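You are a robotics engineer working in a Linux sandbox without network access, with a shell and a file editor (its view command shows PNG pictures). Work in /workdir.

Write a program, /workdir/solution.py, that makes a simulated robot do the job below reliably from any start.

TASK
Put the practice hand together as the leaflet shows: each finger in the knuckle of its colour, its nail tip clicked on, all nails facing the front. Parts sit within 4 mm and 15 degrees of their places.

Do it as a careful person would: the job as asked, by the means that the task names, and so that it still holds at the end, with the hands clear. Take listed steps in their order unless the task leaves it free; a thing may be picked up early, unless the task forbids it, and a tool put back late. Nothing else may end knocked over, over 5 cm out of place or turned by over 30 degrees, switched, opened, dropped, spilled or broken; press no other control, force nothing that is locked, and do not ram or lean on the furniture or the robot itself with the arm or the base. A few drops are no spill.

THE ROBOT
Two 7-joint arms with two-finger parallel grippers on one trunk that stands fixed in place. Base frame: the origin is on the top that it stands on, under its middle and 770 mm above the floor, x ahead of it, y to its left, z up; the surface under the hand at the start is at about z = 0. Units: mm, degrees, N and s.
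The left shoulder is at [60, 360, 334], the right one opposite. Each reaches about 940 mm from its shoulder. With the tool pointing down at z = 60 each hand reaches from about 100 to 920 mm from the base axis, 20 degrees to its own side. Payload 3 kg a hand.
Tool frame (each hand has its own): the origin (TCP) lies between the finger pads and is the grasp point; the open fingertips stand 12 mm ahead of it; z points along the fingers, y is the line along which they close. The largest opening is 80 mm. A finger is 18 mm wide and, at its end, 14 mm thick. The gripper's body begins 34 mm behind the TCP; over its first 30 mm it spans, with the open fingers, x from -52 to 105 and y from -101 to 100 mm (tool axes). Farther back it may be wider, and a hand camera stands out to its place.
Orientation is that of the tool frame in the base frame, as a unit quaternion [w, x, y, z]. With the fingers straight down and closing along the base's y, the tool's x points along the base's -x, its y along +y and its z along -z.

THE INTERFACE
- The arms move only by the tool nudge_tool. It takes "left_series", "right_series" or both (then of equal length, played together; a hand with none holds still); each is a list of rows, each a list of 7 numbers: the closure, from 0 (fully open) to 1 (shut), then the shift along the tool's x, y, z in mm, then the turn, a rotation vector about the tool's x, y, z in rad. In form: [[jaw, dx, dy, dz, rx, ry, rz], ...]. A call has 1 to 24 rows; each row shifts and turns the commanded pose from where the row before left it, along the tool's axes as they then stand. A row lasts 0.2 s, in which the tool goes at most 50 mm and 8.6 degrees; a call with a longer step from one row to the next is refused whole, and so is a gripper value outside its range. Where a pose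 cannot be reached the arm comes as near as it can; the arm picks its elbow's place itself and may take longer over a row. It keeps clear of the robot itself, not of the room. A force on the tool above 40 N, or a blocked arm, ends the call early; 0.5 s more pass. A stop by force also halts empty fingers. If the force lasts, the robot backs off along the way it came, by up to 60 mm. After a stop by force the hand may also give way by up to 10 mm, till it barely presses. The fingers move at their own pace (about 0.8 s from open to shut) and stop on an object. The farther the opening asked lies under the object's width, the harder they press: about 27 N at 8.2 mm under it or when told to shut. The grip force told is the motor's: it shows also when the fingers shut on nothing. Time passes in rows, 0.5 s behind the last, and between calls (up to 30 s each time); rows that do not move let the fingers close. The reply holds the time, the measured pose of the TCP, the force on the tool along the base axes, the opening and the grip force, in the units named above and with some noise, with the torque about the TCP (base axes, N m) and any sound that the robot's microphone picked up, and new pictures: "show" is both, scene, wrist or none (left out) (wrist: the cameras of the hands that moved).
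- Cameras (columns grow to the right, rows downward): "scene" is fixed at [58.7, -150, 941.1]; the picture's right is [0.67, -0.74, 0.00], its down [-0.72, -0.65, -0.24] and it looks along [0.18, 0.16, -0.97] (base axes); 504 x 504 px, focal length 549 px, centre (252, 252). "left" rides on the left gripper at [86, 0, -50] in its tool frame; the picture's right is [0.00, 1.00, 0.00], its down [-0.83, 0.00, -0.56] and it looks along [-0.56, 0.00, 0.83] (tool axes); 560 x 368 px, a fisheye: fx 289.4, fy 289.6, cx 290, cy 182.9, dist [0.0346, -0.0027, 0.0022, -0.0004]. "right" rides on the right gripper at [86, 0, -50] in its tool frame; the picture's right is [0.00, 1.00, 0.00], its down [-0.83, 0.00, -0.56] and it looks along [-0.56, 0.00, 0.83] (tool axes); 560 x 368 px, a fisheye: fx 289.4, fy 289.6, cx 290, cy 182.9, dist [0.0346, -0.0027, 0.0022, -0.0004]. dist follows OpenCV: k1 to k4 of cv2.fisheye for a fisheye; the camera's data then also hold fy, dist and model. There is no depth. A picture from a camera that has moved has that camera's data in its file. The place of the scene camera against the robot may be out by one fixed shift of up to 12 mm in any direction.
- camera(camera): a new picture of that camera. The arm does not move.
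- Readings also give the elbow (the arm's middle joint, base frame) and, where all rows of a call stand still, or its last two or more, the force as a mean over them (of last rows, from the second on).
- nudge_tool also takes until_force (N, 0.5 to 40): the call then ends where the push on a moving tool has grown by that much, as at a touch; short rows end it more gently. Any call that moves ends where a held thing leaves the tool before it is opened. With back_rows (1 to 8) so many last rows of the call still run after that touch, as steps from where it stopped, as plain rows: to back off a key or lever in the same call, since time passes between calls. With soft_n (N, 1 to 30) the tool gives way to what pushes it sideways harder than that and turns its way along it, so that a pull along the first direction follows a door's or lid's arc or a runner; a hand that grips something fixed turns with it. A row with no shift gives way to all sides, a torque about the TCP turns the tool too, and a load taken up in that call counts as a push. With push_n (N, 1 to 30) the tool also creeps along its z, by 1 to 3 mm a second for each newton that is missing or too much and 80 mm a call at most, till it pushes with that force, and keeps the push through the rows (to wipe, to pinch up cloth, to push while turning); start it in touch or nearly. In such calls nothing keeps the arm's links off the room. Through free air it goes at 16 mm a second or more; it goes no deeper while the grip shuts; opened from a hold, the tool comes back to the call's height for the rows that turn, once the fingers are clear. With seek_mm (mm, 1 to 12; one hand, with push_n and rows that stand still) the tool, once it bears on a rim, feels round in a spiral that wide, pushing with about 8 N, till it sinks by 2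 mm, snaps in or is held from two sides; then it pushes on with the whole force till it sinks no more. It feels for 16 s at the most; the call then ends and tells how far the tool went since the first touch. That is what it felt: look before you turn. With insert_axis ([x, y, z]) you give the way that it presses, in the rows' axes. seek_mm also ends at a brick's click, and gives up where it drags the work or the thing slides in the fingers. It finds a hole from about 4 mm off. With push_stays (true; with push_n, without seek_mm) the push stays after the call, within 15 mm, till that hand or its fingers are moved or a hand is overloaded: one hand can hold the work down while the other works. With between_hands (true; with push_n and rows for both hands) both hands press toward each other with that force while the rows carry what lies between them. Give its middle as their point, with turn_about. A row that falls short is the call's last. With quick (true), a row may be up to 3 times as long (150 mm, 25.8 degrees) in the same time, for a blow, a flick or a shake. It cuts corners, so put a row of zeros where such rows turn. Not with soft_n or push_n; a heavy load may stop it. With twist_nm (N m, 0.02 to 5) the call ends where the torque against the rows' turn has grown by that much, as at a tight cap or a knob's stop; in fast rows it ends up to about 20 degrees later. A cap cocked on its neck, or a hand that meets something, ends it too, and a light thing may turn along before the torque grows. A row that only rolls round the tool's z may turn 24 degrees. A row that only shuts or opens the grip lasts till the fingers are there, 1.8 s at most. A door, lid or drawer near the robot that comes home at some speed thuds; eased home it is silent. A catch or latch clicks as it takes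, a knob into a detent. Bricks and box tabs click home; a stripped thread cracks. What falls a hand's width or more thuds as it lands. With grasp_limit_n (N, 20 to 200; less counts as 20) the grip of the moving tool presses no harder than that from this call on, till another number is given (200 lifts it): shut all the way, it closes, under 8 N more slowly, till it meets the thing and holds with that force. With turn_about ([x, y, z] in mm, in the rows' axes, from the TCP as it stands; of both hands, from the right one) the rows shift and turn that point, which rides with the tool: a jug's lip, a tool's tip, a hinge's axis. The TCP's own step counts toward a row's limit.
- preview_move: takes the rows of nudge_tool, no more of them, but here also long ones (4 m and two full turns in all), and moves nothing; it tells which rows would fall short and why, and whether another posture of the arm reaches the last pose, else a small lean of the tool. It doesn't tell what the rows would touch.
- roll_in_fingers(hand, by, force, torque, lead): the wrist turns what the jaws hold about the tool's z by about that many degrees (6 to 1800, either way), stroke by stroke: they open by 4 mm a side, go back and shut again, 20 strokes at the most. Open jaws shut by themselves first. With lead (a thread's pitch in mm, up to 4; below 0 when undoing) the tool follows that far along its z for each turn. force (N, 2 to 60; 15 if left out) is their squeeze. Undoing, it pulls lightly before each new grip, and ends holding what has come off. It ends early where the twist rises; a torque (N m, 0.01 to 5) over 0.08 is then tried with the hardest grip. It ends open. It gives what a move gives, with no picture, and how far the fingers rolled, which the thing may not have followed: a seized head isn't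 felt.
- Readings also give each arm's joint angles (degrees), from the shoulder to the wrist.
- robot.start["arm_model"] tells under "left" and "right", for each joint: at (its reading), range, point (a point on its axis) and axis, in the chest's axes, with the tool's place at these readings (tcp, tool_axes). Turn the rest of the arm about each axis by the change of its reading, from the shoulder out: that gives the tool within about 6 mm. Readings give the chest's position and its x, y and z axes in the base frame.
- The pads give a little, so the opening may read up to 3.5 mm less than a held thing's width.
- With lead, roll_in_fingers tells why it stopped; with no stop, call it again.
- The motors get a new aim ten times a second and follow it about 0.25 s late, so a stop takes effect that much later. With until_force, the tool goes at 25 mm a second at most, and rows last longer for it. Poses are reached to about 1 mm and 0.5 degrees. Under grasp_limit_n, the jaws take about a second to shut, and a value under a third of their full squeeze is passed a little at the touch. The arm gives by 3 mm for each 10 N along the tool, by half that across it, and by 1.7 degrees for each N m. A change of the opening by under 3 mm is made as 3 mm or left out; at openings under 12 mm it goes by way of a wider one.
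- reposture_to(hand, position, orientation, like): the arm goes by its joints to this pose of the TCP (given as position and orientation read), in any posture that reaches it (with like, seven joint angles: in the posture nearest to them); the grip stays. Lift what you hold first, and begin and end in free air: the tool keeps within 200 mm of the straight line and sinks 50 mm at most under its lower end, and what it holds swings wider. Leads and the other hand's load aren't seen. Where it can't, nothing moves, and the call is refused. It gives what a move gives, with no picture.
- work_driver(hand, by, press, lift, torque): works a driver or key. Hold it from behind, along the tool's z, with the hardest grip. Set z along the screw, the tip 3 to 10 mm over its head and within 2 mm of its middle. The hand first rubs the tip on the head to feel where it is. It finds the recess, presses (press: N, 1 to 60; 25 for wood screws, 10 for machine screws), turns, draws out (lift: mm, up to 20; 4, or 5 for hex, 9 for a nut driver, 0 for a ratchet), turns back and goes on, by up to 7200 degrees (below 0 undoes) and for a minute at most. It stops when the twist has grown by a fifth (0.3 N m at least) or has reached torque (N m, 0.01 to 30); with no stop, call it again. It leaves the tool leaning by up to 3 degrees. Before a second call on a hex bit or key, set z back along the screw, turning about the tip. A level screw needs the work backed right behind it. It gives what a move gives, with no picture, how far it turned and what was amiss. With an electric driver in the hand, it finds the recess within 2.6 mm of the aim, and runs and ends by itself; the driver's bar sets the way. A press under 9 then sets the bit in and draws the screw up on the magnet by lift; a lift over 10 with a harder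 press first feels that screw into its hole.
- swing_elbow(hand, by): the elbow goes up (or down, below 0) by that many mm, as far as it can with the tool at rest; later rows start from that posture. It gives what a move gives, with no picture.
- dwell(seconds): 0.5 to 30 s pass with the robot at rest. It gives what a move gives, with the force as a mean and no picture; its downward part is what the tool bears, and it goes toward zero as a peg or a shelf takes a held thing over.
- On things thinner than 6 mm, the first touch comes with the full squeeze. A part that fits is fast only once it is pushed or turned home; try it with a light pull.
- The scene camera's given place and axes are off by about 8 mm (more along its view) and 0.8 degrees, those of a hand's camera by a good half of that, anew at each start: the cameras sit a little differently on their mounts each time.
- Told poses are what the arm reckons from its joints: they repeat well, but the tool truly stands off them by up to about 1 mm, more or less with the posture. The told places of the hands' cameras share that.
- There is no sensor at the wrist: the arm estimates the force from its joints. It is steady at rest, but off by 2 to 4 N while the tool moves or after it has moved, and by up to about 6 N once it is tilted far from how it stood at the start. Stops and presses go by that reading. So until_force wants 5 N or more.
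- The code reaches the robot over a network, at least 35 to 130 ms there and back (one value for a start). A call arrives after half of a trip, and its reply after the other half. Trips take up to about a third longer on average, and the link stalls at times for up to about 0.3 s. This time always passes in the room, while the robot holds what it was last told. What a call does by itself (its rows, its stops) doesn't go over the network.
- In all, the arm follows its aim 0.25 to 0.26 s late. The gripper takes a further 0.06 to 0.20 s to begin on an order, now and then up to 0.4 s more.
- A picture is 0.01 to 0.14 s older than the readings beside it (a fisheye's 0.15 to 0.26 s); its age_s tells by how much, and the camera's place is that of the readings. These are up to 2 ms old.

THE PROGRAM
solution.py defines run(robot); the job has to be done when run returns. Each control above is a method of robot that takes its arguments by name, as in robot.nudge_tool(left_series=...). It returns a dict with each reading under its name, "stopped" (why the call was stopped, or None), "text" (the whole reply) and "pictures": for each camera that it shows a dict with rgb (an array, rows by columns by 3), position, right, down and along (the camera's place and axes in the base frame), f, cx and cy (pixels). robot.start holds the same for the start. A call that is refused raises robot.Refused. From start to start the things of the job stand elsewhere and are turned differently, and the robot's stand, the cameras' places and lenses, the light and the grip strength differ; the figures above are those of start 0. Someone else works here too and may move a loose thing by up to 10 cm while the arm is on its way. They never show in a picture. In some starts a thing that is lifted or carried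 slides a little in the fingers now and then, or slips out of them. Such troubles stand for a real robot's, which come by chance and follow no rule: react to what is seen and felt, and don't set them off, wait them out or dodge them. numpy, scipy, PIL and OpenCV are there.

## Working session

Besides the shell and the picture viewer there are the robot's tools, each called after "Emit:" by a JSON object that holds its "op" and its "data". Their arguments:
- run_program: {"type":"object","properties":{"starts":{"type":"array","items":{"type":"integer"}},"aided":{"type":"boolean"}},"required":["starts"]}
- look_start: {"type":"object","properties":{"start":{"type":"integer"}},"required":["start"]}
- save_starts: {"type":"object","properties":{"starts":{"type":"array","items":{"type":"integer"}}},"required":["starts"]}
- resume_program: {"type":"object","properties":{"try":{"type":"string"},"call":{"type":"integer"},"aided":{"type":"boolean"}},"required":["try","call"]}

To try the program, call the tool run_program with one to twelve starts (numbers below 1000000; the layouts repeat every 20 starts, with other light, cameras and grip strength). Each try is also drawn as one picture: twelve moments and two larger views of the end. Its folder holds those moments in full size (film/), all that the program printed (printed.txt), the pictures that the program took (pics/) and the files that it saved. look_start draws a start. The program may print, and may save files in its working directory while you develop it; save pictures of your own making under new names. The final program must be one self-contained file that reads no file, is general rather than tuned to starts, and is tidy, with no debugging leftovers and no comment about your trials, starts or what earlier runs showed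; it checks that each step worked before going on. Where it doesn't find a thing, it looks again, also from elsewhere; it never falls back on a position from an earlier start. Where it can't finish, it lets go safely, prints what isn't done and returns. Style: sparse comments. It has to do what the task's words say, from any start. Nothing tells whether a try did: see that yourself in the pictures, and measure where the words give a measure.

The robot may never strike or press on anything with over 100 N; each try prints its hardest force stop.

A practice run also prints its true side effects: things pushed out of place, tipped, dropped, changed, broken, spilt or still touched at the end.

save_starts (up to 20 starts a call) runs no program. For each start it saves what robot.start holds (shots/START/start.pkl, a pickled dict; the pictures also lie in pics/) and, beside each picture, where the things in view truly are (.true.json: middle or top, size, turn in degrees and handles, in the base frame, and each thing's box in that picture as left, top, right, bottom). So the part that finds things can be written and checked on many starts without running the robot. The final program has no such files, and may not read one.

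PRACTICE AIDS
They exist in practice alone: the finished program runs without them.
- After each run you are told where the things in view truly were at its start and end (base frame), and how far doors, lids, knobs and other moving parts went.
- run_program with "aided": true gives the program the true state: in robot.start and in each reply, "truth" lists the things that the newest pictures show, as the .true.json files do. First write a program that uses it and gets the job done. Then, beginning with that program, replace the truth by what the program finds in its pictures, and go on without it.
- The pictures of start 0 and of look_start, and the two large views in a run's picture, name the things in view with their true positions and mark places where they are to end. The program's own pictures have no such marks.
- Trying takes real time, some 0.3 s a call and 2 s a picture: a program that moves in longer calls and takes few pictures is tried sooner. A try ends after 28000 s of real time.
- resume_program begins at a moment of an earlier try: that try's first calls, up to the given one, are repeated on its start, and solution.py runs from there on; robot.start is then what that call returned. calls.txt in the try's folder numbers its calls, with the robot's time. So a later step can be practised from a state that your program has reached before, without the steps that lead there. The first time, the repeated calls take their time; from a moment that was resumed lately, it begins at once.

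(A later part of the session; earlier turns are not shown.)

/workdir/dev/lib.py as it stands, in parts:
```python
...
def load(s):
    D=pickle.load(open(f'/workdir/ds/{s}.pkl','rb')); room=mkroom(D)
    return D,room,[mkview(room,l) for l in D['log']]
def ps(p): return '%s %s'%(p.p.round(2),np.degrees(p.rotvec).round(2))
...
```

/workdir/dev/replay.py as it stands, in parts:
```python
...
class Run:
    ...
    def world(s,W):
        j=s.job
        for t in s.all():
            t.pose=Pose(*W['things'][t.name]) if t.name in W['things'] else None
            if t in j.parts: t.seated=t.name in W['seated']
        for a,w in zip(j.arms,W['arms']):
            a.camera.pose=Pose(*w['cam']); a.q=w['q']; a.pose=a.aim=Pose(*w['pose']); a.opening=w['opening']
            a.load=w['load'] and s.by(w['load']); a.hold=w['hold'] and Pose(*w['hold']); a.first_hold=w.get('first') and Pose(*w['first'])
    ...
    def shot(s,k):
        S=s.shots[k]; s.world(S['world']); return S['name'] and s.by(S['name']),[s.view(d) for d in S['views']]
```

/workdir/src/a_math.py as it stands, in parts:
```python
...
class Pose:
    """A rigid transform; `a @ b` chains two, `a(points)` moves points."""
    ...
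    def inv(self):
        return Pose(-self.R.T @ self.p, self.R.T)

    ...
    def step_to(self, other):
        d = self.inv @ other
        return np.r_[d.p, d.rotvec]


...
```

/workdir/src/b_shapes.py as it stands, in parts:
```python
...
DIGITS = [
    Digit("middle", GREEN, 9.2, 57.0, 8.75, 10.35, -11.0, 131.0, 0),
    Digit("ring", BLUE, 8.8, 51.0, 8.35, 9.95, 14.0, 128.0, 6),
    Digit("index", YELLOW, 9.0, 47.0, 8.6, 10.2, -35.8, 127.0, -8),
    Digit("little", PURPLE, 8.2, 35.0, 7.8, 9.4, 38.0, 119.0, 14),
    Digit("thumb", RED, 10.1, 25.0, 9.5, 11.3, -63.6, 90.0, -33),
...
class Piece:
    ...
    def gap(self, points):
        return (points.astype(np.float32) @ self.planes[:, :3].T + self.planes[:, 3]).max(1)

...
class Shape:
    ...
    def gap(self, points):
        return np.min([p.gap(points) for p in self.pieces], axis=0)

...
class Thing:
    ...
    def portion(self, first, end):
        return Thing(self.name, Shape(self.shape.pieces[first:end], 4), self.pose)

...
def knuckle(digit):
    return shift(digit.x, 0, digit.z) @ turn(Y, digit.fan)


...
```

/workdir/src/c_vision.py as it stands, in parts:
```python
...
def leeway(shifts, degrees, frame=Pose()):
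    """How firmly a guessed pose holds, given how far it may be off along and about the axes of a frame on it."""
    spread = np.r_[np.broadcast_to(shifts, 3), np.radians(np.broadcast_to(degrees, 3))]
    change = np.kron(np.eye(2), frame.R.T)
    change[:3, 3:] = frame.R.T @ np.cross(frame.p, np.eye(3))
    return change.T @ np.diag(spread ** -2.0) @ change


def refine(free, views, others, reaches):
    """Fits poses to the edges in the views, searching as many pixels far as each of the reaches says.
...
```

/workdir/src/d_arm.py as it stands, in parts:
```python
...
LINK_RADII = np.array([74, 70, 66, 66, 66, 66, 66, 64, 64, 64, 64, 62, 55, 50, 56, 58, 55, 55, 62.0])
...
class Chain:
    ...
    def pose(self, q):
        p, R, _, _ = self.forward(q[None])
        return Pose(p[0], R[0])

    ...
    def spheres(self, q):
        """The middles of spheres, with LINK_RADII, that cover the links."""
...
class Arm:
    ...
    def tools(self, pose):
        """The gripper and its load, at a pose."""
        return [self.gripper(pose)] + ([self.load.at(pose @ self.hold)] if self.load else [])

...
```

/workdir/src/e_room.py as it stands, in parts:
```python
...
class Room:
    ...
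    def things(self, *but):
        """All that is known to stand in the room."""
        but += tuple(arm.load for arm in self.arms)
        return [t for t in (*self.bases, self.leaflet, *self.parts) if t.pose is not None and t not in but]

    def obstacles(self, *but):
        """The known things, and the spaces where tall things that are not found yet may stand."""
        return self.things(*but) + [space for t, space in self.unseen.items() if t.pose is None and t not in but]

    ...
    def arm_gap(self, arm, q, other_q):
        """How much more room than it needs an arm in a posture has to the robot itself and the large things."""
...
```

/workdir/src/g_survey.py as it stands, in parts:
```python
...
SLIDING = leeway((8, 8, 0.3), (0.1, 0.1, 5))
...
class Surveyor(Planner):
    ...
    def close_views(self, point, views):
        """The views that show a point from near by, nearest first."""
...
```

```bash
cd /workdir; for s in 1 3 7 15; do echo == $s; grep -E " (fetch|down|seated)" runs/025_start$s/log.txt | awk '{ if ($4=="fetch") printf "\n%s %s %s:", $5,$6,$8; else if ($4=="down") printf " %s",$5; else if ($4 ~ /seated/) printf " OK"; else printf " SET"}'; echo; done
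```

```text
== 1

middle finger 0.00: 13.77 14.12 14.37 14.25 1.33 OK
ring finger 0.40: 14.29 14.33 14.60 14.62 2.25 2.12 2.19 2.97 15.31 2.88 1.22 OK
index finger 0.20: 1.95 2.01 2.26 2.39 13.22 14.69 15.55 2.04 2.08 14.64 2.13 2.06 SET
little finger 2.20: 13.87 14.43 14.69 14.41 1.97 1.79 14.92 14.87 14.68 SET 14.63 14.40 14.69 14.41 2.18 2.17 14.97 14.64 15.09 SET
little finger 0.92:
== 3

middle finger 0.00: 0.94 OK
ring finger 0.07: 2.25 2.18 1.94 -0.02 OK
index finger 0.02: 1.89 1.94 1.80 1.86 2.18 2.26 14.35 2.34 2.41 14.89 14.17 14.12 SET
index finger 0.64: SET
index finger 1.76:
index finger 0.40: SET
index finger 0.67: 0.96 OK
little finger 0.80: 15.18 2.61 2.53 15.11 15.06 2.70 2.69 2.78 2.78 2.76 2.73 2.68 2.53 SET
thumb finger 1.46: 1.72 1.74 14.05 13.70 14.36 13.82 2.20 2.11 13.51 14.24 SET 1.95 1.90 2.20 2.10 13.39 14.82 0.82 OK
little finger 0.62:
== 7

middle finger 0.79: 14.06 13.73 13.73 13.20 13.26 13.33 12.41 13.23 SET
ring finger 1.31: 14.26 1.99 1.93 14.84 14.74 14.54 2.30 0.32 OK
index finger 0.05: 1.26 OK
little finger 3.26: 2.27 2.42 14.41 14.54 14.93 2.36 2.05 14.68 2.54 2.36 2.19 2.16 SET 14.09 14.32 14.74 14.22 2.15 2.12 14.53 2.40 2.27 2.31 2.33 SET
middle finger 1.45: 13.40 13.29 13.86 12.49 13.35 14.79 14.38 1.11 OK
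little finger 0.50: 2.69 2.40 2.31 1.89 14.34 13.98 2.59 2.28 16.51 14.73 14.22 SET
little finger 0.90:
little finger 1.98: 2.38 3.16 3.21 3.49 3.51 3.06 15.74 3.37 3.64 17.67 3.98 2.53 13.30 SET
little finger 4.38: SET
little finger 2.38: 14.50 1.55 1.66 14.53 13.52 1.63 1.65 14.56 14.43 14.20 SET
little finger 3.42: 13.04 0.63 OK
thumb finger 0.90: 1.79 1.82 1.50 1.46 OK
ring nail left: -0.05 OK
little nail left: 0.69 OK
thumb nail left: 0.09 OK
middle nail left: 0.29 OK
index nail left: -0.57 OK
== 15

middle finger 0.38: 1.47 OK
ring finger 0.45: 14.68 2.24 2.18 14.47 14.50 2.13 2.12 2.36 0.78 OK
index finger 0.26: 2.17 2.20 1.96 1.94 2.06 2.18 14.70 1.99 1.92 14.74 14.15 14.74 SET
little finger 2.31: 14.56 14.69 14.08 15.72 2.06 2.11 2.59 2.56 15.22 2.65 2.52 SET
little finger 1.26: 1.74 1.54 2.15 1.77 14.36 2.14 1.91 2.23 2.00 2.00 1.54 1.50 OK
thumb finger 0.58: 2.40 2.31 2.07 2.03 2.42 1.84 14.83 1.49 OK
index finger 1.18: 2.34 1.58 1.56 1.71 13.88 14.02 1.50 1.60 13.95 1.63 1.47 OK
middle nail left: 0.74 OK
index nail left: 0.63 OK
little nail left:
```

```bash
cd /workdir; cat > dev/t45.py <<'E'
from replay import *
for name in sys.argv[1:]:
    r=Run(name); j=r.job
    line=''
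    for k,S in enumerate(r.shots[:75]):
        W=S['world']['things']
        if S['tag']=='fit': line+='\n%s z%.2f:'%(S['name'],W[S['name']][0][2])
        if S['tag']=='base': line+=' %.2f'%W['practice hand'][0][2]
        if S['tag']=='survey': line+='\nsurvey hand z %.2f block %.2f '%(W['practice hand'][0][2],W['finger block'][0][2])+' '.join('%.1f'%W[f.name][0][2] for f in j.fingers if f.name in W)
    print(name,line)
E
cd dev; python3 t45.py 025_start3 025_start1 018_start20; grep -E " down " ../runs/018_start20/log.txt | cut -c1-100; tail -c 1500 ../runs/025_start3/printed.txt
```

```text
025_start3 
survey hand z 0.43 block 0.02 20.2 20.4 20.1 20.8 18.9
middle finger z19.71: -0.09 -0.57 -0.70
ring finger z20.21: -1.14 -1.40 -1.60 -1.73
index finger z20.17: -1.55 -1.31 -1.40 -1.32 -1.42 -1.38 -1.51 -1.45 -1.36 -1.32
survey hand z 0.54 block -0.17 131.5 128.5 129.2 21.9 20.7
index finger z129.35:
survey hand z 0.50 block -0.31 131.5 128.5 126.1 20.2 19.3
index finger z126.00:
index finger z126.13:
survey hand z 0.69 block -0.00 131.7 128.7 13.9 20.9 19.8
index finger z13.61: -0.35 -0.91 -0.93
little finger z20.44: -1.40 -1.42 -1.49
025_start1 
survey hand z 0.21 block 0.04 20.5 20.2 20.1 20.5 10.3
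middle finger z20.35: -0.19 -0.48 -0.68 -0.80 -0.85 -0.78 -0.70
ring finger z20.30: -1.09 -1.22 -1.40 -1.43 -1.45 -1.47 -1.59 -1.53 -1.41 -1.45
index finger z21.70: -1.20 -1.44 -1.60 -1.66 -1.66 -1.82 -1.78 -1.84 -1.87 -1.75
survey hand z -0.10 block 0.08 130.9 127.9 20.6 10.3
little finger z20.36: -0.73
018_start20 
survey hand z 0.22 block 0.06 20.3 20.6 20.1 20.6 19.8
middle finger z20.67:
ring finger z20.56:
index finger z20.31:
little finger z20.60:
thumb finger z20.07:
ring nail tip z12.96:
c93 t145 r124 down [-0.24 -0.23  0.71  0.05  0.37 -0.05] [-0.8  0.6  1.4] False
c129 t193 r165 down [ 0.03  0.18  0.44 -0.15  0.06 -0.1 ] [-1.1 -1.5  1.9] False
c165 t242 r208 down [-0.04  0.04 -0.06 -0.05 -0.08 -0.23] [ 0.9 -1.   1.5] False
c202 t294 r247 down [ 0.26 -0.26 -0.37  0.1  -0.04 -0.2 ] [-0.7 -1.   2. ] False
c239 t346 r290 down [ 0.02  0.01 -0.28 -0.05 -0.05 -0.09] [0.6 0.9 0.7] False
c274 t395 r332 down [ 0.64 -1.43  6.8   0.46 -0.08  0.06] [ 0.7 -0.3  2.8] False
c283 t404 r342 down [ 0.24  0.12  6.59  0.18  0.16 -0.04] [1.  1.3 2. ] False
c293 t414 r354 down [ 0.35 -0.14  6.24 -0.07  0.09 -0.02] [0.  0.2 3. ] False
c303 t424 r367 down [ 0.41 -0.26  6.46 -0.1   0.29  0.06] [0.6 0.1 3.5] False
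c313 t434 r380 down [ 0.34 -0.68  6.4   0.33  0.32 -0.05] [ 1.  -0.1  3. ] False
c321 t442 r391 down [-0.04 -0.83  6.62 -0.13 -0.11  0.24] [ 0.4 -0.3  2.5] False
c331 t452 r404 down [ 0.36 -0.66  6.39  0.29  0.07 -0.09] [1.2 0.5 3. ] False
c341 t462 r417 down [ 0.01  0.46  7.01 -0.07  0.34 -0.28] [ 1.7 -0.6  2.8] False
the index finger does not go in
the index finger is not as it was
the index finger is not as it was
the little finger does not go in
the thumb finger does not go in
the right arm was stopped: stopped in row 5 (right hand): the force on the tool changed by as much as was asked; the commanded pose now lies on the row's line, as far along as the tool got
the left arm cannot swing there: it found no way there; nothing moved
the middle finger is not seen well in its place, nor anywhere else
the ring finger is not seen well in its place, nor anywhere else
the index finger is not seen well in its place, nor anywhere else
the thumb finger is not seen well in its place, nor anywhere else
the place of the little finger is not where it was
too many troubles
```

```bash
cd /workdir; cat > dev/t46.py <<'E'
from replay import *
# fit each knuckle on its own, in the survey's close views plus the first base views
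res={}
for name,ks in (('025_start3',None),('018_start20',None),('025_start1',96),('025_start7',105),('025_start15',85)):
    r=Run(name); j=r.job
    k=ks or [i for i,s in enumerate(r.shots) if s['tag']=='survey'][0]
    _,views=r.shot(k); W=r.shots[k]['world']
    extra=[]
    for i in range(k+1,len(r.shots)):
        if r.shots[i]['tag']=='base' and r.shots[i]['name']=='practice hand':
            extra+=r.shot(i)[1]
            if len(extra)==3: break
        if r.shots[i]['tag']=='survey': break
    r.world(W)
    for a in j.arms: a.load=None
    near=j.close_views(j.hand.pose((0,0,110)),views)
    H=j.hand.pose
    kn=[Thing(d.name,Shape(j.hand.shape.pieces[3+3*i:6+3*i],4),H) for i,d in enumerate(DIGITS)]
    foot=j.hand.portion(0,3)
    others=j.things(j.hand,j.block,j.board)
    free={foot:SLIDING,j.block:SLIDING,j.board:SLIDING,**{a.camera:leeway(4,.6) for a in j.arms},**{t:leeway(2,1,knuckle(d)) for t,d in zip(kn,DIGITS)}}
    vs=views[:14]+extra
    m=refine({**free,**dict.fromkeys(vs,leeway(.3,.06))},vs,others,(3,2,2,2))
    print(name,len(near),len(extra),'met %.2f'%m,'foot',H.step_to(foot.pose)*(1,1,1,57,57,57),[a.camera.told.step_to(a.camera.pose)[:3]-a.camera.told.step_to(Pose(*w['cam']))[:3] for a,w in zip(j.arms,W['arms'])])
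    for t,d in zip(kn,DIGITS):
        e=foot.pose.inv@t.pose@knuckle(d)
        print('   ',d.name,e.p-knuckle(d).p,np.degrees((knuckle(d).inv@e).rotvec),'abs z %.2f'%((t.pose@knuckle(d)).p[2]-d.z),flush=True)
E
cd dev; python3 t46.py
```

```text
025_start3 4 3 met 0.88 foot [ 0.18  0.03 -0.57  0.01 -0.04  0.01] [array([-0.04,  0.18, -0.27]), array([ 0.03,  0.48, -0.29])]
    middle [ 0.01 -0.11  1.17] [0.12 0.11 0.03] abs z 1.01
    ring [-0.05 -0.1   1.18] [ 0.13  0.05 -0.05] abs z 1.07
    index [-0.11 -0.02  1.31] [-0.09 -0.34 -0.05] abs z 1.11
    little [-0.13 -0.06  1.2 ] [-0.1   0.18  0.04] abs z 1.14
    thumb [-0.19 -0.02  1.14] [-0.21  0.02 -0.01] abs z 0.88
018_start20 4 0 met 0.81 foot [ 0.13 -1.92  0.01  0.01  0.02  2.99] [array([-0.05,  0.06, -0.05]), array([ 0.02,  0.08, -0.26])]
    middle [-0.17  0.21  0.64] [-0.04 -0.07 -2.89] abs z 0.87
    ring [-0.17  0.21  0.65] [ 0.36 -0.33 -2.92] abs z 0.88
    index [-0.3   0.51  0.38] [-0.54 -0.21 -2.95] abs z 0.60
    little [-0.17  0.16  0.5 ] [ 0.78  0.01 -2.86] abs z 0.74
    thumb [-0.24  7.23 -0.66] [-1.68 -0.08 -2.52] abs z -0.45
025_start1 7 3 met 0.85 foot [-0.18  0.05 -0.24  0.04 -0.05  0.  ] [array([ 0.  , -0.03, -0.27]), array([ 0.22,  1.2 , -0.61])]
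    middle [ 0.56 -0.36  0.19] [-0.06 -0.03  0.  ] abs z 0.33
    ring [ 0.06 -0.16  0.31] [-0.14  0.1   0.01] abs z 0.47
    index [ 0.16 -0.06  0.6 ] [-0.21  0.09  0.01] abs z 0.73
    little [ 0.31 -0.13  0.41] [-0.22  0.27 -0.04] abs z 0.59
    thumb [ 0.03 -0.05  0.6 ] [-0.12  0.03  0.03] abs z 0.70
025_start7 5 3 met 0.84 foot [ 0.1   0.02 -0.18  0.   -0.03  0.01] [array([ 0.09, -0.09, -0.26]), array([-0.37, -0.04, -0.3 ])]
    middle [-0.06 -0.2   0.49] [0.43 0.26 0.01] abs z 0.67
    ring [-0.21 -0.11 -0.45] [ 0.24  0.07 -0.01] abs z -0.23
    index [ 0.12 -0.42  0.73] [-0.26  0.05 -0.01] abs z 0.85
    little [ 0.07 -0.2   0.66] [ 0.22 -0.23  0.01] abs z 0.93
    thumb [-0.46  0.03  0.46] [-0.01  0.36 -0.02] abs z 0.53
025_start15 7 3 met 0.83 foot [-0.11 -0.03 -0.44  0.02 -0.04  0.02] [array([ 0.16,  0.4 , -0.58]), array([ 0.08,  0.26, -0.52])]
    middle [0.24 0.19 0.69] [ 0.05 -0.1  -0.01] abs z 0.75
    ring [0.26 0.04 0.71] [-0.08 -0.11 -0.02] abs z 0.78
    index [0.1  0.22 1.28] [-0.13  0.05  0.01] abs z 1.33
    little [ 0.42 -0.05  0.65] [-0.28  0.57 -0.04] abs z 0.74
    thumb [0.01 0.08 1.33] [-0.13  0.15  0.02] abs z 1.37
```

```bash
cd /workdir; cat > dev/t47.py <<'E'
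from replay import *
# scan the focal length / centre
for name,ks in (('025_start3',None),('025_start1',96)):
    r=Run(name); j=r.job
    k=ks or [i for i,s in enumerate(r.shots) if s['tag']=='survey'][0]
    _,views=r.shot(k); W=r.shots[k]['world']
    extra=[]
    for i in range(k+1,len(r.shots)):
        if r.shots[i]['tag']=='base' and r.shots[i]['name']=='practice hand':
            extra+=r.shot(i)[1]
            if len(extra)==3: break
    f0=[a.camera.focal.copy() for a in j.arms]
    print(name,f0,[a.camera.centre for a in j.arms],[a.camera.lens for a in j.arms])
    for s in (0.992,0.996,1,1.004,1.008):
        r.world(W)
        for a,f in zip(j.arms,f0): a.load=None; a.camera.focal=f*np.float32(s)
        vs=views[:14]+extra
        for v in vs: v.pose=v.told
        free={**dict.fromkeys(j.bases,SLIDING),**{a.camera:leeway(4,.6) for a in j.arms}}
        others=j.things(*j.bases)
        m0=refine(free,vs,others,(4,3,2,2))
        per=[refine({b:leeway(.001,.001) for b in j.bases},[v for v in vs if v.arm is a],others,(2,)) for a in j.arms]
        z=j.hand.pose.p[2]
        m1=refine({j.hand:leeway((2,2,5),(.1,.1,1))},extra,j.things(j.hand),(4,3,2,2))
        print('  ',s,'met %.3f'%m0,np.round(per,3),'hand z %.2f close %.2f m %.2f'%(z,j.hand.pose.p[2],m1),[a.camera.told.step_to(a.camera.pose)[:3] for a in j.arms],flush=True)
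E
cd dev; python3 t47.py
```

```text
025_start3 [array([289.4, 289.6], dtype=float32), array([289.4, 289.6], dtype=float32)] [array([290. , 182.9], dtype=float32), array([290. , 182.9], dtype=float32)] [array([-0.  ,  0.  , -0.  ,  0.03,  1.  ], dtype=float32), array([-0.  ,  0.  , -0.  ,  0.03,  1.  ], dtype=float32)]
   0.992 met 0.828 [0.83 0.82] hand z 0.26 close -0.78 m 0.87 [array([-3.16, -3.25, -0.58]), array([-2.38, -0.43, -1.69])]
   0.996 met 0.852 [0.86 0.85] hand z 0.21 close -0.71 m 0.87 [array([-3.01, -3.3 , -1.88]), array([-2.4 , -0.42, -2.84])]
   1 met 0.863 [0.88 0.85] hand z 0.17 close -0.57 m 0.88 [array([-2.89, -3.3 , -3.15]), array([-2.43, -0.42, -4.08])]
   1.004 met 0.860 [0.87 0.85] hand z 0.16 close -0.41 m 0.87 [array([-2.85, -3.23, -4.34]), array([-2.5 , -0.39, -5.28])]
   1.008 met 0.843 [0.86 0.83] hand z 0.17 close -0.30 m 0.87 [array([-2.85, -3.16, -5.48]), array([-2.6 , -0.31, -6.42])]
025_start1 [array([289.4, 289.6], dtype=float32), array([289.4, 289.6], dtype=float32)] [array([290. , 182.9], dtype=float32), array([290. , 182.9], dtype=float32)] [array([-0.  ,  0.  , -0.  ,  0.03,  1.  ], dtype=float32), array([-0.  ,  0.  , -0.  ,  0.03,  1.  ], dtype=float32)]
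   0.992 met 0.823 [0.83 0.82] hand z 0.27 close -0.57 m 0.85 [array([ 2.23, -2.25,  0.47]), array([4.98, 4.74, 1.04])]
   0.996 met 0.841 [0.85 0.82] hand z 0.30 close -0.63 m 0.85 [array([ 2.4 , -2.3 , -0.89]), array([5.12, 4.67, 0.03])]
   1 met 0.844 [0.85 0.83] hand z 0.37 close -0.74 m 0.87 [array([ 2.58, -2.35, -2.28]), array([ 5.24,  4.54, -0.95])]
   1.004 met 0.828 [0.83 0.82] hand z 0.38 close -0.90 m 0.87 [array([ 2.59, -2.42, -3.64]), array([ 5.34,  4.42, -1.84])]
   1.008 met 0.799 [0.8  0.81] hand z 0.36 close -0.96 m 0.86 [array([ 2.61, -2.56, -5.  ]), array([ 5.45,  4.33, -2.78])]
```

```bash
cd /workdir; grep -h "trouble" runs/025_start{1,3,7}/log.txt | sed 's/stopped in row.*tool got//' | cut -c1-220; echo; grep -B8 -A3 "trouble#94" runs/025_start1/log.txt | cut -c1-170; sed -n '618,632p' runs/025_start1/calls.txt | cut -c1-260
```

```text
c626 t932 r832 trouble#94 the right arm was stopped:  @ assemble:1430 step:1445 insert:1569 set_down:1636 go:894
c629 t937 r841 trouble#95 the hand, the block and the board are not all to be seen @ assemble:1429 survey:1314
c884 t1362 r1342 trouble#118 the right arm was stopped:  @ assemble:1430 step:1445 insert:1569 set_down:1636 go:894
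c887 t1367 r1351 trouble#119 the hand, the block and the board are not all to be seen @ assemble:1429 survey:1314
c1103 t1775 r1742 trouble#123 the little finger slipped out @ assemble:1430 step:1445 hand_over:1524 take_over:1060 travel:1023 go:893 line:881 play:874 read:859
c420 t717 r590 trouble#51 the index finger is not as it was @ assemble:1430 step:1454 fetch:1474
c609 t1072 r882 trouble#55 the index finger is not as it was @ assemble:1430 step:1454 fetch:1474
c1144 t1977 r1670 trouble#118 the right arm was stopped:  @ assemble:1430 step:1445 insert:1569 set_down:1636 go:894
c1303 t2235 r1955 trouble#141 the left arm cannot swing there: it found no way there; nothing moved @ assemble:1430 step:1445 insert:1554 take_over:1060 travel:1026 swing:911
c1494 t2587 r2395 trouble#145 the place of the little finger is not where it was @ assemble:1430 step:1445 insert:1559
c559 t874 r811 trouble#80 the right arm was stopped:  @ assemble:1430 step:1445 insert:1569 set_down:1636 go:894
c1206 t1941 r1921 trouble#159 the little finger slipped out @ assemble:1430 step:1445 insert:1554 take_over:1060 travel:1026 swing:908 read:859
c1600 t2621 r2599 trouble#192 the little finger is not as it was @ assemble:1430 step:1454 fetch:1474

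c615 t910 r811 load#92 little finger 0.79 [0.07 0.13 0.26 0.09 0.01 1.33]
c615 t910 r811 shares practice hand 0.66 0.76
c615 t910 r811 base#93 practice hand 0.87 True [ 0.   -0.07 -0.03  0.04 -0.02  0.02]
c616 t911 r812   step [-0.1   0.59 19.14  0.22  0.09  0.21] [-0.06  0.5 ]
c617 t912 r813   step [ 0.23 -0.21 17.37  0.22  0.09  0.21] [ 0.26 -0.31]
c618 t913 r813   step [-0.23  0.41 15.16  0.3   0.01  0.21] [-0.23  0.26]
c619 t914 r814 down 14.68 [-0.43  0.59 14.68  0.22  0.09  0.21] [1.5 1.5 2.4] False
c621 t916 r819 set down little finger [440.24 239.95  42.78]
c626 t932 r832 trouble#94 the right arm was stopped: stopped in row 5 (right hand): the force on the tool changed by as much as was asked; the commanded pose now lies on 
c629 t937 r838 bases []
c629 t937 r840 bases []
c629 t937 r841 bases []
618 912.8 s nudge_tool
619 913.9 s nudge_tool
620 915.0 s nudge_tool
621 916.4 s nudge_tool
622 919.5 s nudge_tool
623 921.1 s reposture_to
624 922.7 s reposture_to
625 924.2 s reposture_to
626 931.7 s nudge_tool
627 933.4 s nudge_tool
628 934.8 s nudge_tool
629 936.7 s nudge_tool
630 941.0 s nudge_tool
631 942.3 s nudge_tool
632 945.6 s reposture_to
```

```bash
cd /workdir; grep -v "^     \|  step" runs/025_start15/log.txt | awk '/trouble#58/{f=1} f' | grep -v " load#\| base#\| down \|shares\| turn " | cut -c1-200 | head -70
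```

```text
c388 t597 r526 trouble#58 the index finger slipped out @ assemble:1430 step:1445 insert:1569 set_down:1635 take_over:1060 travel:1026 swing:908 read:859
c416 t642 r563 bases ['finger block', 'practice hand', 'nail tip board']
c416 t642 r564 bases met 0.57
c451 t702 r608 calibrated 0.62 [array([ 1.8 , -3.24, 12.52, -0.12,  0.54,  0.37]), array([-6.94,  2.03,  2.97, -0.17,  0.09, -0.23])]
c451 t702 r617 parts 7 8 1
c461 t731 r643 parts 6 8 3
c485 t780 r686 parts 6 8 5
c537 t872 r764 parts 6 8 5
c577 t952 r833 parts 6 8 0
c577 t952 r835 survey#59 
c577 t952 r836 fetch little finger right 2.31 True
c586 t990 r853 fit#60 little finger 0.84 [-0.01 -1.05 -1.29  0.73  0.07 -3.91]
c590 t996 r856 grip -0.40 [-0.27 -0.44 -0.12] [-0.4  2.9  0.9]
c705 t1146 r995 bases ['nail tip board', 'finger block', 'practice hand']
c705 t1146 r997 bases met 0.73
c741 t1205 r1041 calibrated 0.83 [array([ 1.39, -3.64, 11.47, -0.24,  0.59,  0.43]), array([-7.15,  1.93,  2.63, -0.18,  0.08, -0.14])]
c741 t1205 r1049 parts 7 8 1
c753 t1236 r1072 parts 7 8 3
c773 t1280 r1113 parts 7 8 5
c819 t1357 r1189 parts 7 8 5
c869 t1447 r1268 parts 7 8 0
c869 t1447 r1269 survey#85 
c869 t1447 r1271 fetch little finger left 1.26 True
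c880 t1495 r1293 fit#86 little finger 0.75 [ 0.76  0.37  0.37 -0.41 -0.11 -6.32]
c884 t1501 r1296 grip -0.80 [ 0.04 -0.63 -0.22] [-1.6 -1.7  2.9]
c965 t1598 r1404 seated#111 little finger
c966 t1599 r1405 fetch thumb finger right 0.58 True
c976 t1622 r1419 fit#112 thumb finger 0.77 [ 0.22 -0.05  0.76  0.17 -0.03 -0.98]
c980 t1628 r1422 grip -0.50 [-0.21 -0.13  0.45] [0.  1.1 0.4]
c1039 t1697 r1503 seated#131 thumb finger
c1040 t1699 r1504 trouble#132 no part that is due can be found and reached @ assemble:1430 step:1459
c1069 t1741 r1536 bases ['finger block', 'practice hand', 'nail tip board']
c1069 t1741 r1537 bases met 0.67
c1103 t1802 r1578 calibrated 0.81 [array([ 1.27, -3.03, 11.45, -0.13,  0.58,  0.4 ]), array([-7.05,  2.35,  2.5 , -0.12,  0.05, -0.16])]
c1103 t1802 r1585 parts 5 6 1
c1113 t1830 r1611 parts 4 6 3
c1135 t1877 r1652 parts 6 6 0
c1135 t1877 r1653 survey#133 
c1135 t1877 r1661 fetch index finger right 1.18 False
c1142 t1909 r1677 fit#134 index finger 0.76 [ 1.11 -1.2   0.56 -0.29 -0.23  5.57]
c1146 t1915 r1681 grip -0.70 [ 0.75 -3.01  2.95] [-1.1  0.8 -0.2]
c1150 t1919 r1689 handover index finger 2.64 [400.45   9.54 289.13] [400.    30.41 300.41]
c1161 t1938 r1707 fit#136 index finger 0.71 [ 0.2  -0.22 -0.24  0.11 -0.52 -0.36]
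c1165 t1944 r1712 grip -1.00 [-0.49 -0.22  0.08] [-1.2  1.5 -1.1]
c1244 t2031 r1812 seated#160 index finger
c1245 t2032 r1814 fetch middle nail tip left 0.90 True
c1253 t2046 r1824 fit#161 middle nail tip 0.78 [ 0.44 -0.04  0.03 -0.09 -0.02  0.92]
c1257 t2051 r1827 grip 0.20 [ 0.28 -0.23 -0.03] [-2.1 -0.7  2. ]
c1274 t2068 r1853   !nudge_tool ['heard: snap']
c1279 t2073 r1858 seated#169 middle nail tip
c1280 t2074 r1861 fetch index nail tip left 0.48 True
c1287 t2090 r1870 fit#170 index nail tip 0.81 [ 0.13  0.06  0.17 -0.02 -0.07 -0.57]
c1291 t2096 r1873 grip 0.10 [-0.54  0.56  0.08] [ 0.2 -0.1  2.3]
c1308 t2116 r1904   !nudge_tool ['heard: snap']
c1313 t2121 r1911 seated#178 index nail tip
c1314 t2122 r1912 fetch little nail tip left 0.45 False
c1323 t2141 r1926 fit#179 little nail tip 0.85 [ 0.84  0.14  0.28 -0.55 -0.01 -0.64]
c1327 t2146 r1930 grip -0.60 [ 0.19  0.62 -0.63] [-1.1  0.   3.6]
c1331 t2150 r1936 handover little nail tip 3.64 [400.26   5.67 274.14] [400.   -22.2  280.35]
c1343 t2167 r1954 fit#181 little nail tip 0.77 [-0.08 -0.72 -2.86  0.61  0.55  5.63]
c1347 t2173 r1959 grip 0.00 [ 0.24 -0.09  0.59] [-0.8  1.6  1.7]
c1358 t2185 r1976 trouble#185 the place of the little nail tip is not where it was @ assemble:1430 step:1445 insert:1559
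c1391 t2241 r2046 bases ['finger block', 'nail tip board', 'practice hand']
c1391 t2241 r2047 bases met 0.56
c1411 t2279 r2089 calibrated 0.60 [array([ 2.33, -3.24, 12.42, -0.07,  0.43,  0.31]), array([-6.71,  1.53,  3.7 , -0.31, -0.04, -0.04])]
c1411 t2279 r2094 parts 1 6 3
c1432 t2323 r2141 parts 2 6 5
c1483 t2403 r2236 parts 2 6 5
c1533 t2484 r2327 parts 3 6 1
c1533 t2484 r2335 parts 3 6 0
```

```bash
cd /workdir; cat > dev/t48.py <<'E'
from replay import *
import json
r=Run(sys.argv[1]); j=r.job; k=int(sys.argv[2]); r.shot(k)
a=j.arms[1]
print(ps(a.pose),np.degrees(a.q),a.load and a.load.name,a.opening)
print('leaflet',j.leaflet.pose and ps(j.leaflet.pose))
for t in j.obstacles():
    print(t.name,[round(t.gap(x),1) for x in a.tools(a.pose)], round((t.shape.gap(t.pose.inv(a.chain.spheres(a.q)[6:]))-LINK_RADII[6:]).min(),1))
print('arm gap',j.arm_gap(a,a.q,j.arms[0].q), np.degrees(j.arms[0].q))
s=int(sys.argv[1].split('start')[1])%20
for t in json.load(open(f'/workdir/shots/{s}/pics/000_scene.true.json'))['things']:
    if 'leaf' in t['name']: print(t)
E
cd dev; python3 t48.py 025_start1 94; python3 t48.py 025_start7 80 | tail -18; cat ../runs/025_start1/printed.txt | uniq -c | cut -c1-150
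```

```text
[440.7 240.9 113.1] [-165.66   68.92    0.18] [ 54.8  43.3   3.5  87.5  -2.9  48.7 -75.6] little finger 15.5
leaflet [515.46 -86.78   0.  ] [ -0.    -0.   -90.95]
practice hand [40.0, 40.0] 145.8
finger block [40.0, 40.0] 171.5
nail tip board [40.0, 40.0] 240.9
leaflet [40.0, 40.0] 124.7
middle finger [40.0, 40.0] 134.2
ring finger [40.0, 40.0] 139.6
thumb finger [40.0, 40.0] 192.8
middle nail tip [40.0, 40.0] 279.7
ring nail tip [40.0, 40.0] 202.0
index nail tip [40.0, 40.0] 213.2
little nail tip [40.0, 40.0] 221.4
thumb nail tip [40.0, 40.0] 211.4
arm gap 114.68327331542969 [ 28.1 -26.9 -48.8 106.    1.1  84.9 -31.1]
{'name': 'practice hand leaflet', 'centre': [614.0, -90.0, 133.0], 'size': [420.0, 193.0, 265.0], 'yaw': -93.0, 'tilt': 0, 'foot_top_z': [0.0, 265.0], 'box': [187, 0, 442, 137]}
[440.8 180.  122.3] [-126.61  126.97    0.36] [ 52.6  34.2   2.4 102.2  -1.8  43.  -33.9] little finger 15.9
leaflet [ 433.03 -184.17    0.  ] [  0.     0.   -79.32]
practice hand [40.0, 40.0] 141.1
finger block [40.0, 40.0] 179.9
nail tip board [40.0, 40.0] 217.4
leaflet [32.9, 40.0] 79.5
ring finger [40.0, 40.0] 142.7
index finger [40.0, 40.0] 105.2
thumb finger [40.0, 40.0] 200.5
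middle nail tip [40.0, 40.0] 189.5
ring nail tip [40.0, 40.0] 152.7
index nail tip [40.0, 40.0] 219.0
little nail tip [40.0, 40.0] 229.6
thumb nail tip [40.0, 40.0] 212.7
arm gap 69.53916931152344 [ 30.7 -28.7 -50.3 106.3  -0.4  84.8 -29.4]
{'name': 'practice hand leaflet', 'centre': [527.0, -162.0, 133.0], 'size': [420.0, 193.0, 265.0], 'yaw': -79.0, 'tilt': 0, 'foot_top_z': [0.0, 265.0], 'box': [205, 15, 424, 172]}
      1 the index finger does not go in
      1 the little finger does not go in
      1 the right arm was stopped: stopped in row 5 (right hand): the force on the tool changed by as much as was asked; the commanded pose now lies o
     16 the right arm finds no clear way
      1 the hand, the block and the board are not all to be seen
      1 the little finger does not go in
      1 the right arm was stopped: stopped in row 5 (right hand): the force on the tool changed by as much as was asked; the commanded pose now lies o
     16 the right arm finds no clear way
      1 the hand, the block and the board are not all to be seen
      2 the little finger slipped out
      1 too many troubles
```

View /workdir/runs/025_start1/film.png

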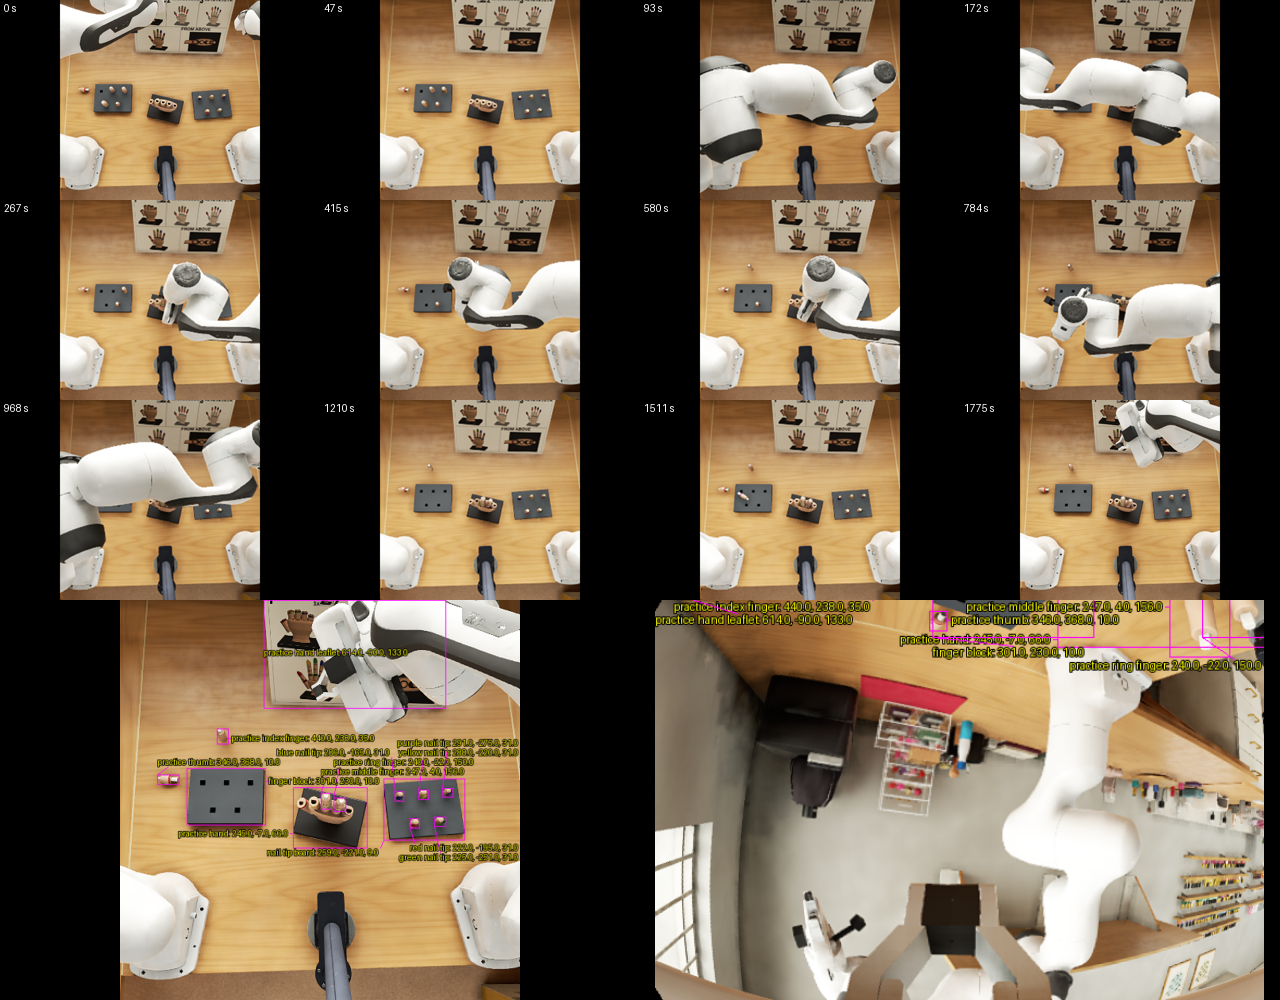

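```bash
cd /workdir; grep -v "  step" runs/025_start3/log.txt | awk '/trouble#118/{f=1} f' | grep -v " load#\| turn \|nail tip \[" | cut -c1-170 | head -90
```

```text
c1144 t1977 r1670 trouble#118 the right arm was stopped: stopped in row 5 (right hand): the force on the tool changed by as much as was asked; the commanded pose now lies
c1173 t2026 r1723 bases ['finger block', 'practice hand', 'nail tip board']
c1173 t2026 r1724 bases met 0.75
c1200 t2075 r1778 calibrated 0.87 [array([-3.13, -2.94, -3.28,  0.3 , -0.56,  0.38]), array([-2.34, -0.  , -4.27,  0.06,  0.24,  0.29])]
c1200 t2075 r1778 shares middle finger 0.82 0.32
c1200 t2075 r1778 shares ring finger 0.83 0.23
c1200 t2075 r1778 shares index finger 0.78 0.59
c1200 t2075 r1785 parts 6 6 1
c1208 t2094 r1810 parts 6 6 0
c1208 t2094 r1811 survey#119 
     practice hand [242.5  23.5  66. ] z1.00 yaw-126 
     finger block [317.4 243.1  10. ] z1.00 yaw-108 
     nail tip board [ 267.9 -251.3    5.3] z1.00 yaw-95 
     leaflet [ 612.9 -118.1  132.5] z1.00 yaw-83 
     middle finger [248.9  32.5 157.1] z1.00 yaw-126 
     ring finger [233.   10.2 151. ] z0.99 yaw-126 
     index finger [265.   55.  147.9] z0.99 yaw-126 
     little finger [441.1 181.4   9.8] z-0.00 yaw-44 
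c1213 t2109 r1823 shares practice hand 0.81 0.79
c1213 t2109 r1823 base#121 practice hand 0.90 True [-0.35  0.71 -1.03  0.12  0.08  0.18]
c1216 t2116 r1830 shares practice hand 0.71 0.79
c1216 t2116 r1830 base#123 practice hand 0.76 True [ 1.89 -0.2  -0.21  0.03  0.02  0.05]
c1219 t2119 r1834 shares practice hand 0.67 0.80
c1219 t2119 r1834 base#125 practice hand 0.81 True [ 0.01 -0.18 -0.2  -0.02  0.1  -0.05]
c1223 t2126 r1841 down 1.95 [-0.61  0.5   1.95  0.14 -0.14 -0.38] [1.8 1.5 2.6] False
c1226 t2129 r1846 down 1.90 [-0.56  0.43  1.9  -0.14 -0.26 -0.2 ] [ 0.7 -0.3  2.2] False
c1229 t2132 r1850 shares practice hand 0.58 0.81
c1229 t2132 r1850 base#128 practice hand 0.89 True [ 0.33  0.02  0.14  0.06  0.09 -0.05]
c1233 t2138 r1858 down 2.20 [-1.21  0.2   2.2  -0.    0.11 -0.02] [0.7 1.8 1.7] False
c1236 t2141 r1863 down 2.10 [-0.89  0.09  2.09 -0.37 -0.26  0.01] [0.9 1.1 1.2] False
c1239 t2144 r1867 shares practice hand 0.58 0.82
c1239 t2144 r1867 base#131 practice hand 0.90 True [ 0.03 -0.04  0.1   0.03  0.06  0.02]
c1243 t2149 r1872 down 13.39 [-0.69 -0.15 13.39 -0.11 -0.06 -0.18] [0.1 0.6 0.7] False
c1246 t2151 r1875 shares practice hand 0.64 0.84
c1246 t2151 r1875 base#133 practice hand 0.90 True [ 0.85 -0.1  -0.38 -0.02 -0.06 -0.07]
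c1250 t2156 r1880 down 14.82 [-0.92  0.62 14.82 -0.13 -0.18  0.35] [0.6 1.7 1.3] False
c1253 t2159 r1883 shares practice hand 0.67 0.83
c1253 t2159 r1883 base#135 practice hand 0.89 True [-0.34  0.17  0.15  0.08  0.05  0.1 ]
c1257 t2166 r1892 down 0.82 [ 0.04  0.97  0.82  0.17 -0.03 -0.31] [1.3 1.6 2.7] False
c1262 t2171 r1896 seated#136 thumb finger
c1262 t2171 r1896 shares thumb finger 0.57 0.90
c1263 t2172 r1898 fetch little finger right 0.62 False
c1267 t2177 r1903 shares little finger 0.74 0.55
c1270 t2187 r1909 fit#137 little finger 0.75 [ -0.02  -0.48  -0.84   0.4    1.37 177.64]
c1274 t2194 r1912 grip -0.70 [-0.18  0.02  0.34] [0.2 1.4 1.8]
c1278 t2198 r1918 handover little finger 2.31 [400.05  -1.84 277.96] [400.    21.92 291.92]
c1289 t2214 r1935 fit#139 little finger 0.70 [-0.35  1.68  1.93  0.17  0.46 -1.16]
c1293 t2221 r1940 grip -0.80 [ 0.16  0.02 -0.12] [-1.4  0.2  0.5]
c1303 t2235 r1955 trouble#141 the left arm cannot swing there: it found no way there; nothing moved @ assemble:1430 step:1445 insert:1554 take_over:1060 travel:1026 swing
c1335 t2282 r2010 bases ['finger block', 'practice hand', 'nail tip board']
c1335 t2282 r2011 bases met 0.78
c1358 t2327 r2060 calibrated 0.84 [array([-2.79, -3.73, -3.11,  0.21, -0.61,  0.4 ]), array([-1.07, -0.2 , -3.96,  0.03, -0.  ,  0.29])]
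c1358 t2327 r2060 shares middle finger 0.00 0.00
c1358 t2327 r2060 shares ring finger 0.00 0.00
c1358 t2327 r2060 shares index finger 0.00 0.00
c1358 t2327 r2060 shares thumb finger 0.00 0.00
c1358 t2327 r2069 parts 5 9 3
c1390 t2384 r2141 parts 5 9 5
c1436 t2458 r2243 parts 5 9 5
c1486 t2553 r2366 parts 5 9 0
c1486 t2553 r2366 survey#142 
     practice hand [239.9  20.7  66.5] z1.00 yaw55 
     finger block [317.4 242.9   9.8] z1.00 yaw72 
     nail tip board [ 268.  -251.2    5.1] z1.00 yaw85 
     leaflet [ 616.1 -126.7  132.5] z1.00 yaw-84 
     middle finger [233.4  11.8 157.6] z1.00 yaw55 
     ring finger [249.3  34.1 151.4] z0.99 yaw55 
     index finger [217.4 -10.8 148.4] z0.99 yaw55 
     thumb finger [200.  -35.4  99. ] z0.84 yaw55 
c1494 t2587 r2395 base#144 practice hand 0.07 False [ 0.    0.03 -0.    0.   -0.    0.  ]
c1494 t2587 r2395 trouble#145 the place of the little finger is not where it was @ assemble:1430 step:1445 insert:1559
c1494 t2587 r2395 end
```

View /workdir/runs/025_start3/film.png

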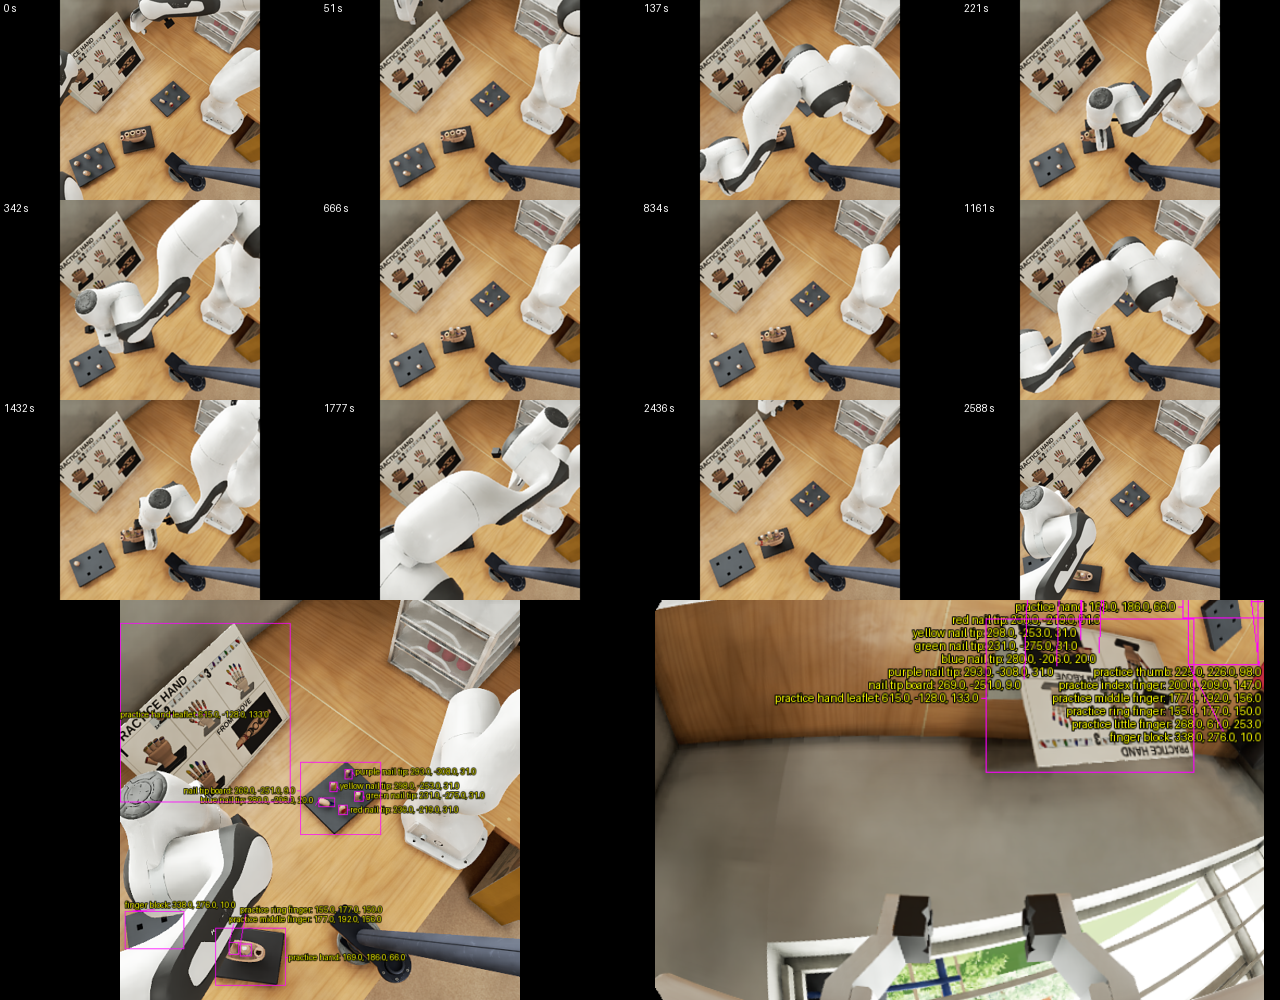

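```bash
cd /workdir; ls runs/025_start3/pics/*.png | tail -42 | xargs -n1 basename | tr '\n' ' '; sed -n '1432,1495p' runs/025_start3/calls.txt | awk '{printf "%s %s %s; ",$1,$2,substr($4,1,5)}'; cat dev/mont.py
```

```text
778_right.png 783_right.png 787_right.png 792_right.png 798_right.png 801_right.png 809_right.png 813_right.png 816_right.png 819_right.png 828_right.png 833_right.png 836_right.png 844_right.png 847_right.png 850_right.png 853_right.png 860_right.png 868_right.png 871_right.png 878_right.png 885_right.png 892_right.png 895_right.png 902_right.png 905_right.png 912_right.png 915_right.png 922_right.png 941_left.png 946_left.png 951_left.png 957_right.png 960_right.png 963_right.png 968_left.png 973_left.png 979_left.png 982_left.png 987_right.png 992_right.png 999_left.png 1432 2451.9 nudge; 1433 2454.8 repos; 1434 2457.7 repos; 1435 2458.5 nudge; 1436 2458.6 camer; 1437 2477.2 nudge; 1438 2479.9 repos; 1439 2482.6 repos; 1440 2484.6 repos; 1441 2487.1 repos; 1442 2488.8 repos; 1443 2490.4 nudge; 1444 2490.5 camer; 1445 2491.4 nudge; 1446 2492.7 repos; 1447 2494.6 repos; 1448 2496.4 repos; 1449 2499.2 repos; 1450 2502.3 repos; 1451 2504.8 repos; 1452 2505.6 nudge; 1453 2505.7 camer; 1454 2507.3 nudge; 1455 2509.7 repos; 1456 2512.0 repos; 1457 2512.9 nudge; 1458 2513.0 camer; 1459 2513.9 nudge; 1460 2516.3 repos; 1461 2518.7 repos; 1462 2521.2 repos; 1463 2522.8 repos; 1464 2523.7 nudge; 1465 2523.8 camer; 1466 2524.7 nudge; 1467 2526.9 repos; 1468 2529.1 repos; 1469 2529.9 nudge; 1470 2530.1 camer; 1471 2532.6 nudge; 1472 2533.4 nudge; 1473 2533.6 camer; 1474 2534.4 nudge; 1475 2537.6 repos; 1476 2538.4 nudge; 1477 2538.6 camer; 1478 2539.4 nudge; 1479 2540.8 repos; 1480 2543.8 repos; 1481 2546.2 repos; 1482 2548.0 repos; 1483 2549.8 repos; 1484 2551.5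 repos; 1485 2553.1 nudge; 1486 2553.2 camer; 1487 2575.4 nudge; 1488 2578.1 repos; 1489 2580.0 repos; 1490 2582.6 repos; 1491 2585.0 repos; 1492 2586.5 repos; 1493 2587.4 nudge; 1494 2587.5 camer; import sys, cv2, numpy as np
def mont(ims, out, cols=2, scale=1.0, rot=False):
    ims=[cv2.imread(i) if isinstance(i,str) else i for i in ims]
    if rot: ims=[i[::-1,::-1] for i in ims]
    ims=[cv2.resize(i,None,fx=scale,fy=scale,interpolation=cv2.INTER_CUBIC) for i in ims]
    h=max(i.shape[0] for i in ims); w=max(i.shape[1] for i in ims)
    rows=(len(ims)+cols-1)//cols
    W=np.zeros((rows*h,cols*w,3),np.uint8)
    for k,i in enumerate(ims):
        W[(k//cols)*h:(k//cols)*h+i.shape[0],(k%cols)*w:(k%cols)*w+i.shape[1]]=i
    cv2.imwrite(out,W)
if __name__=='__main__':
    mont(sys.argv[5:],sys.argv[1],int(sys.argv[2]),float(sys.argv[3]),int(sys.argv[4]))
```

```bash
cd /workdir; ls runs/025_start3/pics/ | grep -E "^1[34][0-9][0-9]_.*png" | tr '\n' ' '; python3 dev/mont.py v/a.png 4 0.6 1 $(ls runs/025_start3/pics/14[3-9][0-9]_*.png)
```

```text
1305_right.png 1308_right.png 1315_right.png 1322_right.png 1331_right.png 1336_right.png 1339_right.png 1348_right.png 1356_left.png 1359_left.png 1367_left.png 1383_left.png 1389_left.png 1396_right.png 1400_right.png 1403_right.png 1406_right.png 1411_left.png 1417_left.png 1425_right.png 1430_right.png 1435_left.png 1439_left.png 1444_left.png 1451_right.png 1457_right.png 1462_right.png 1467_left.png 1473_left.png 1477_left.png 1480_left.png 1484_left.png 1492_right.png 1496_right.png 
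```

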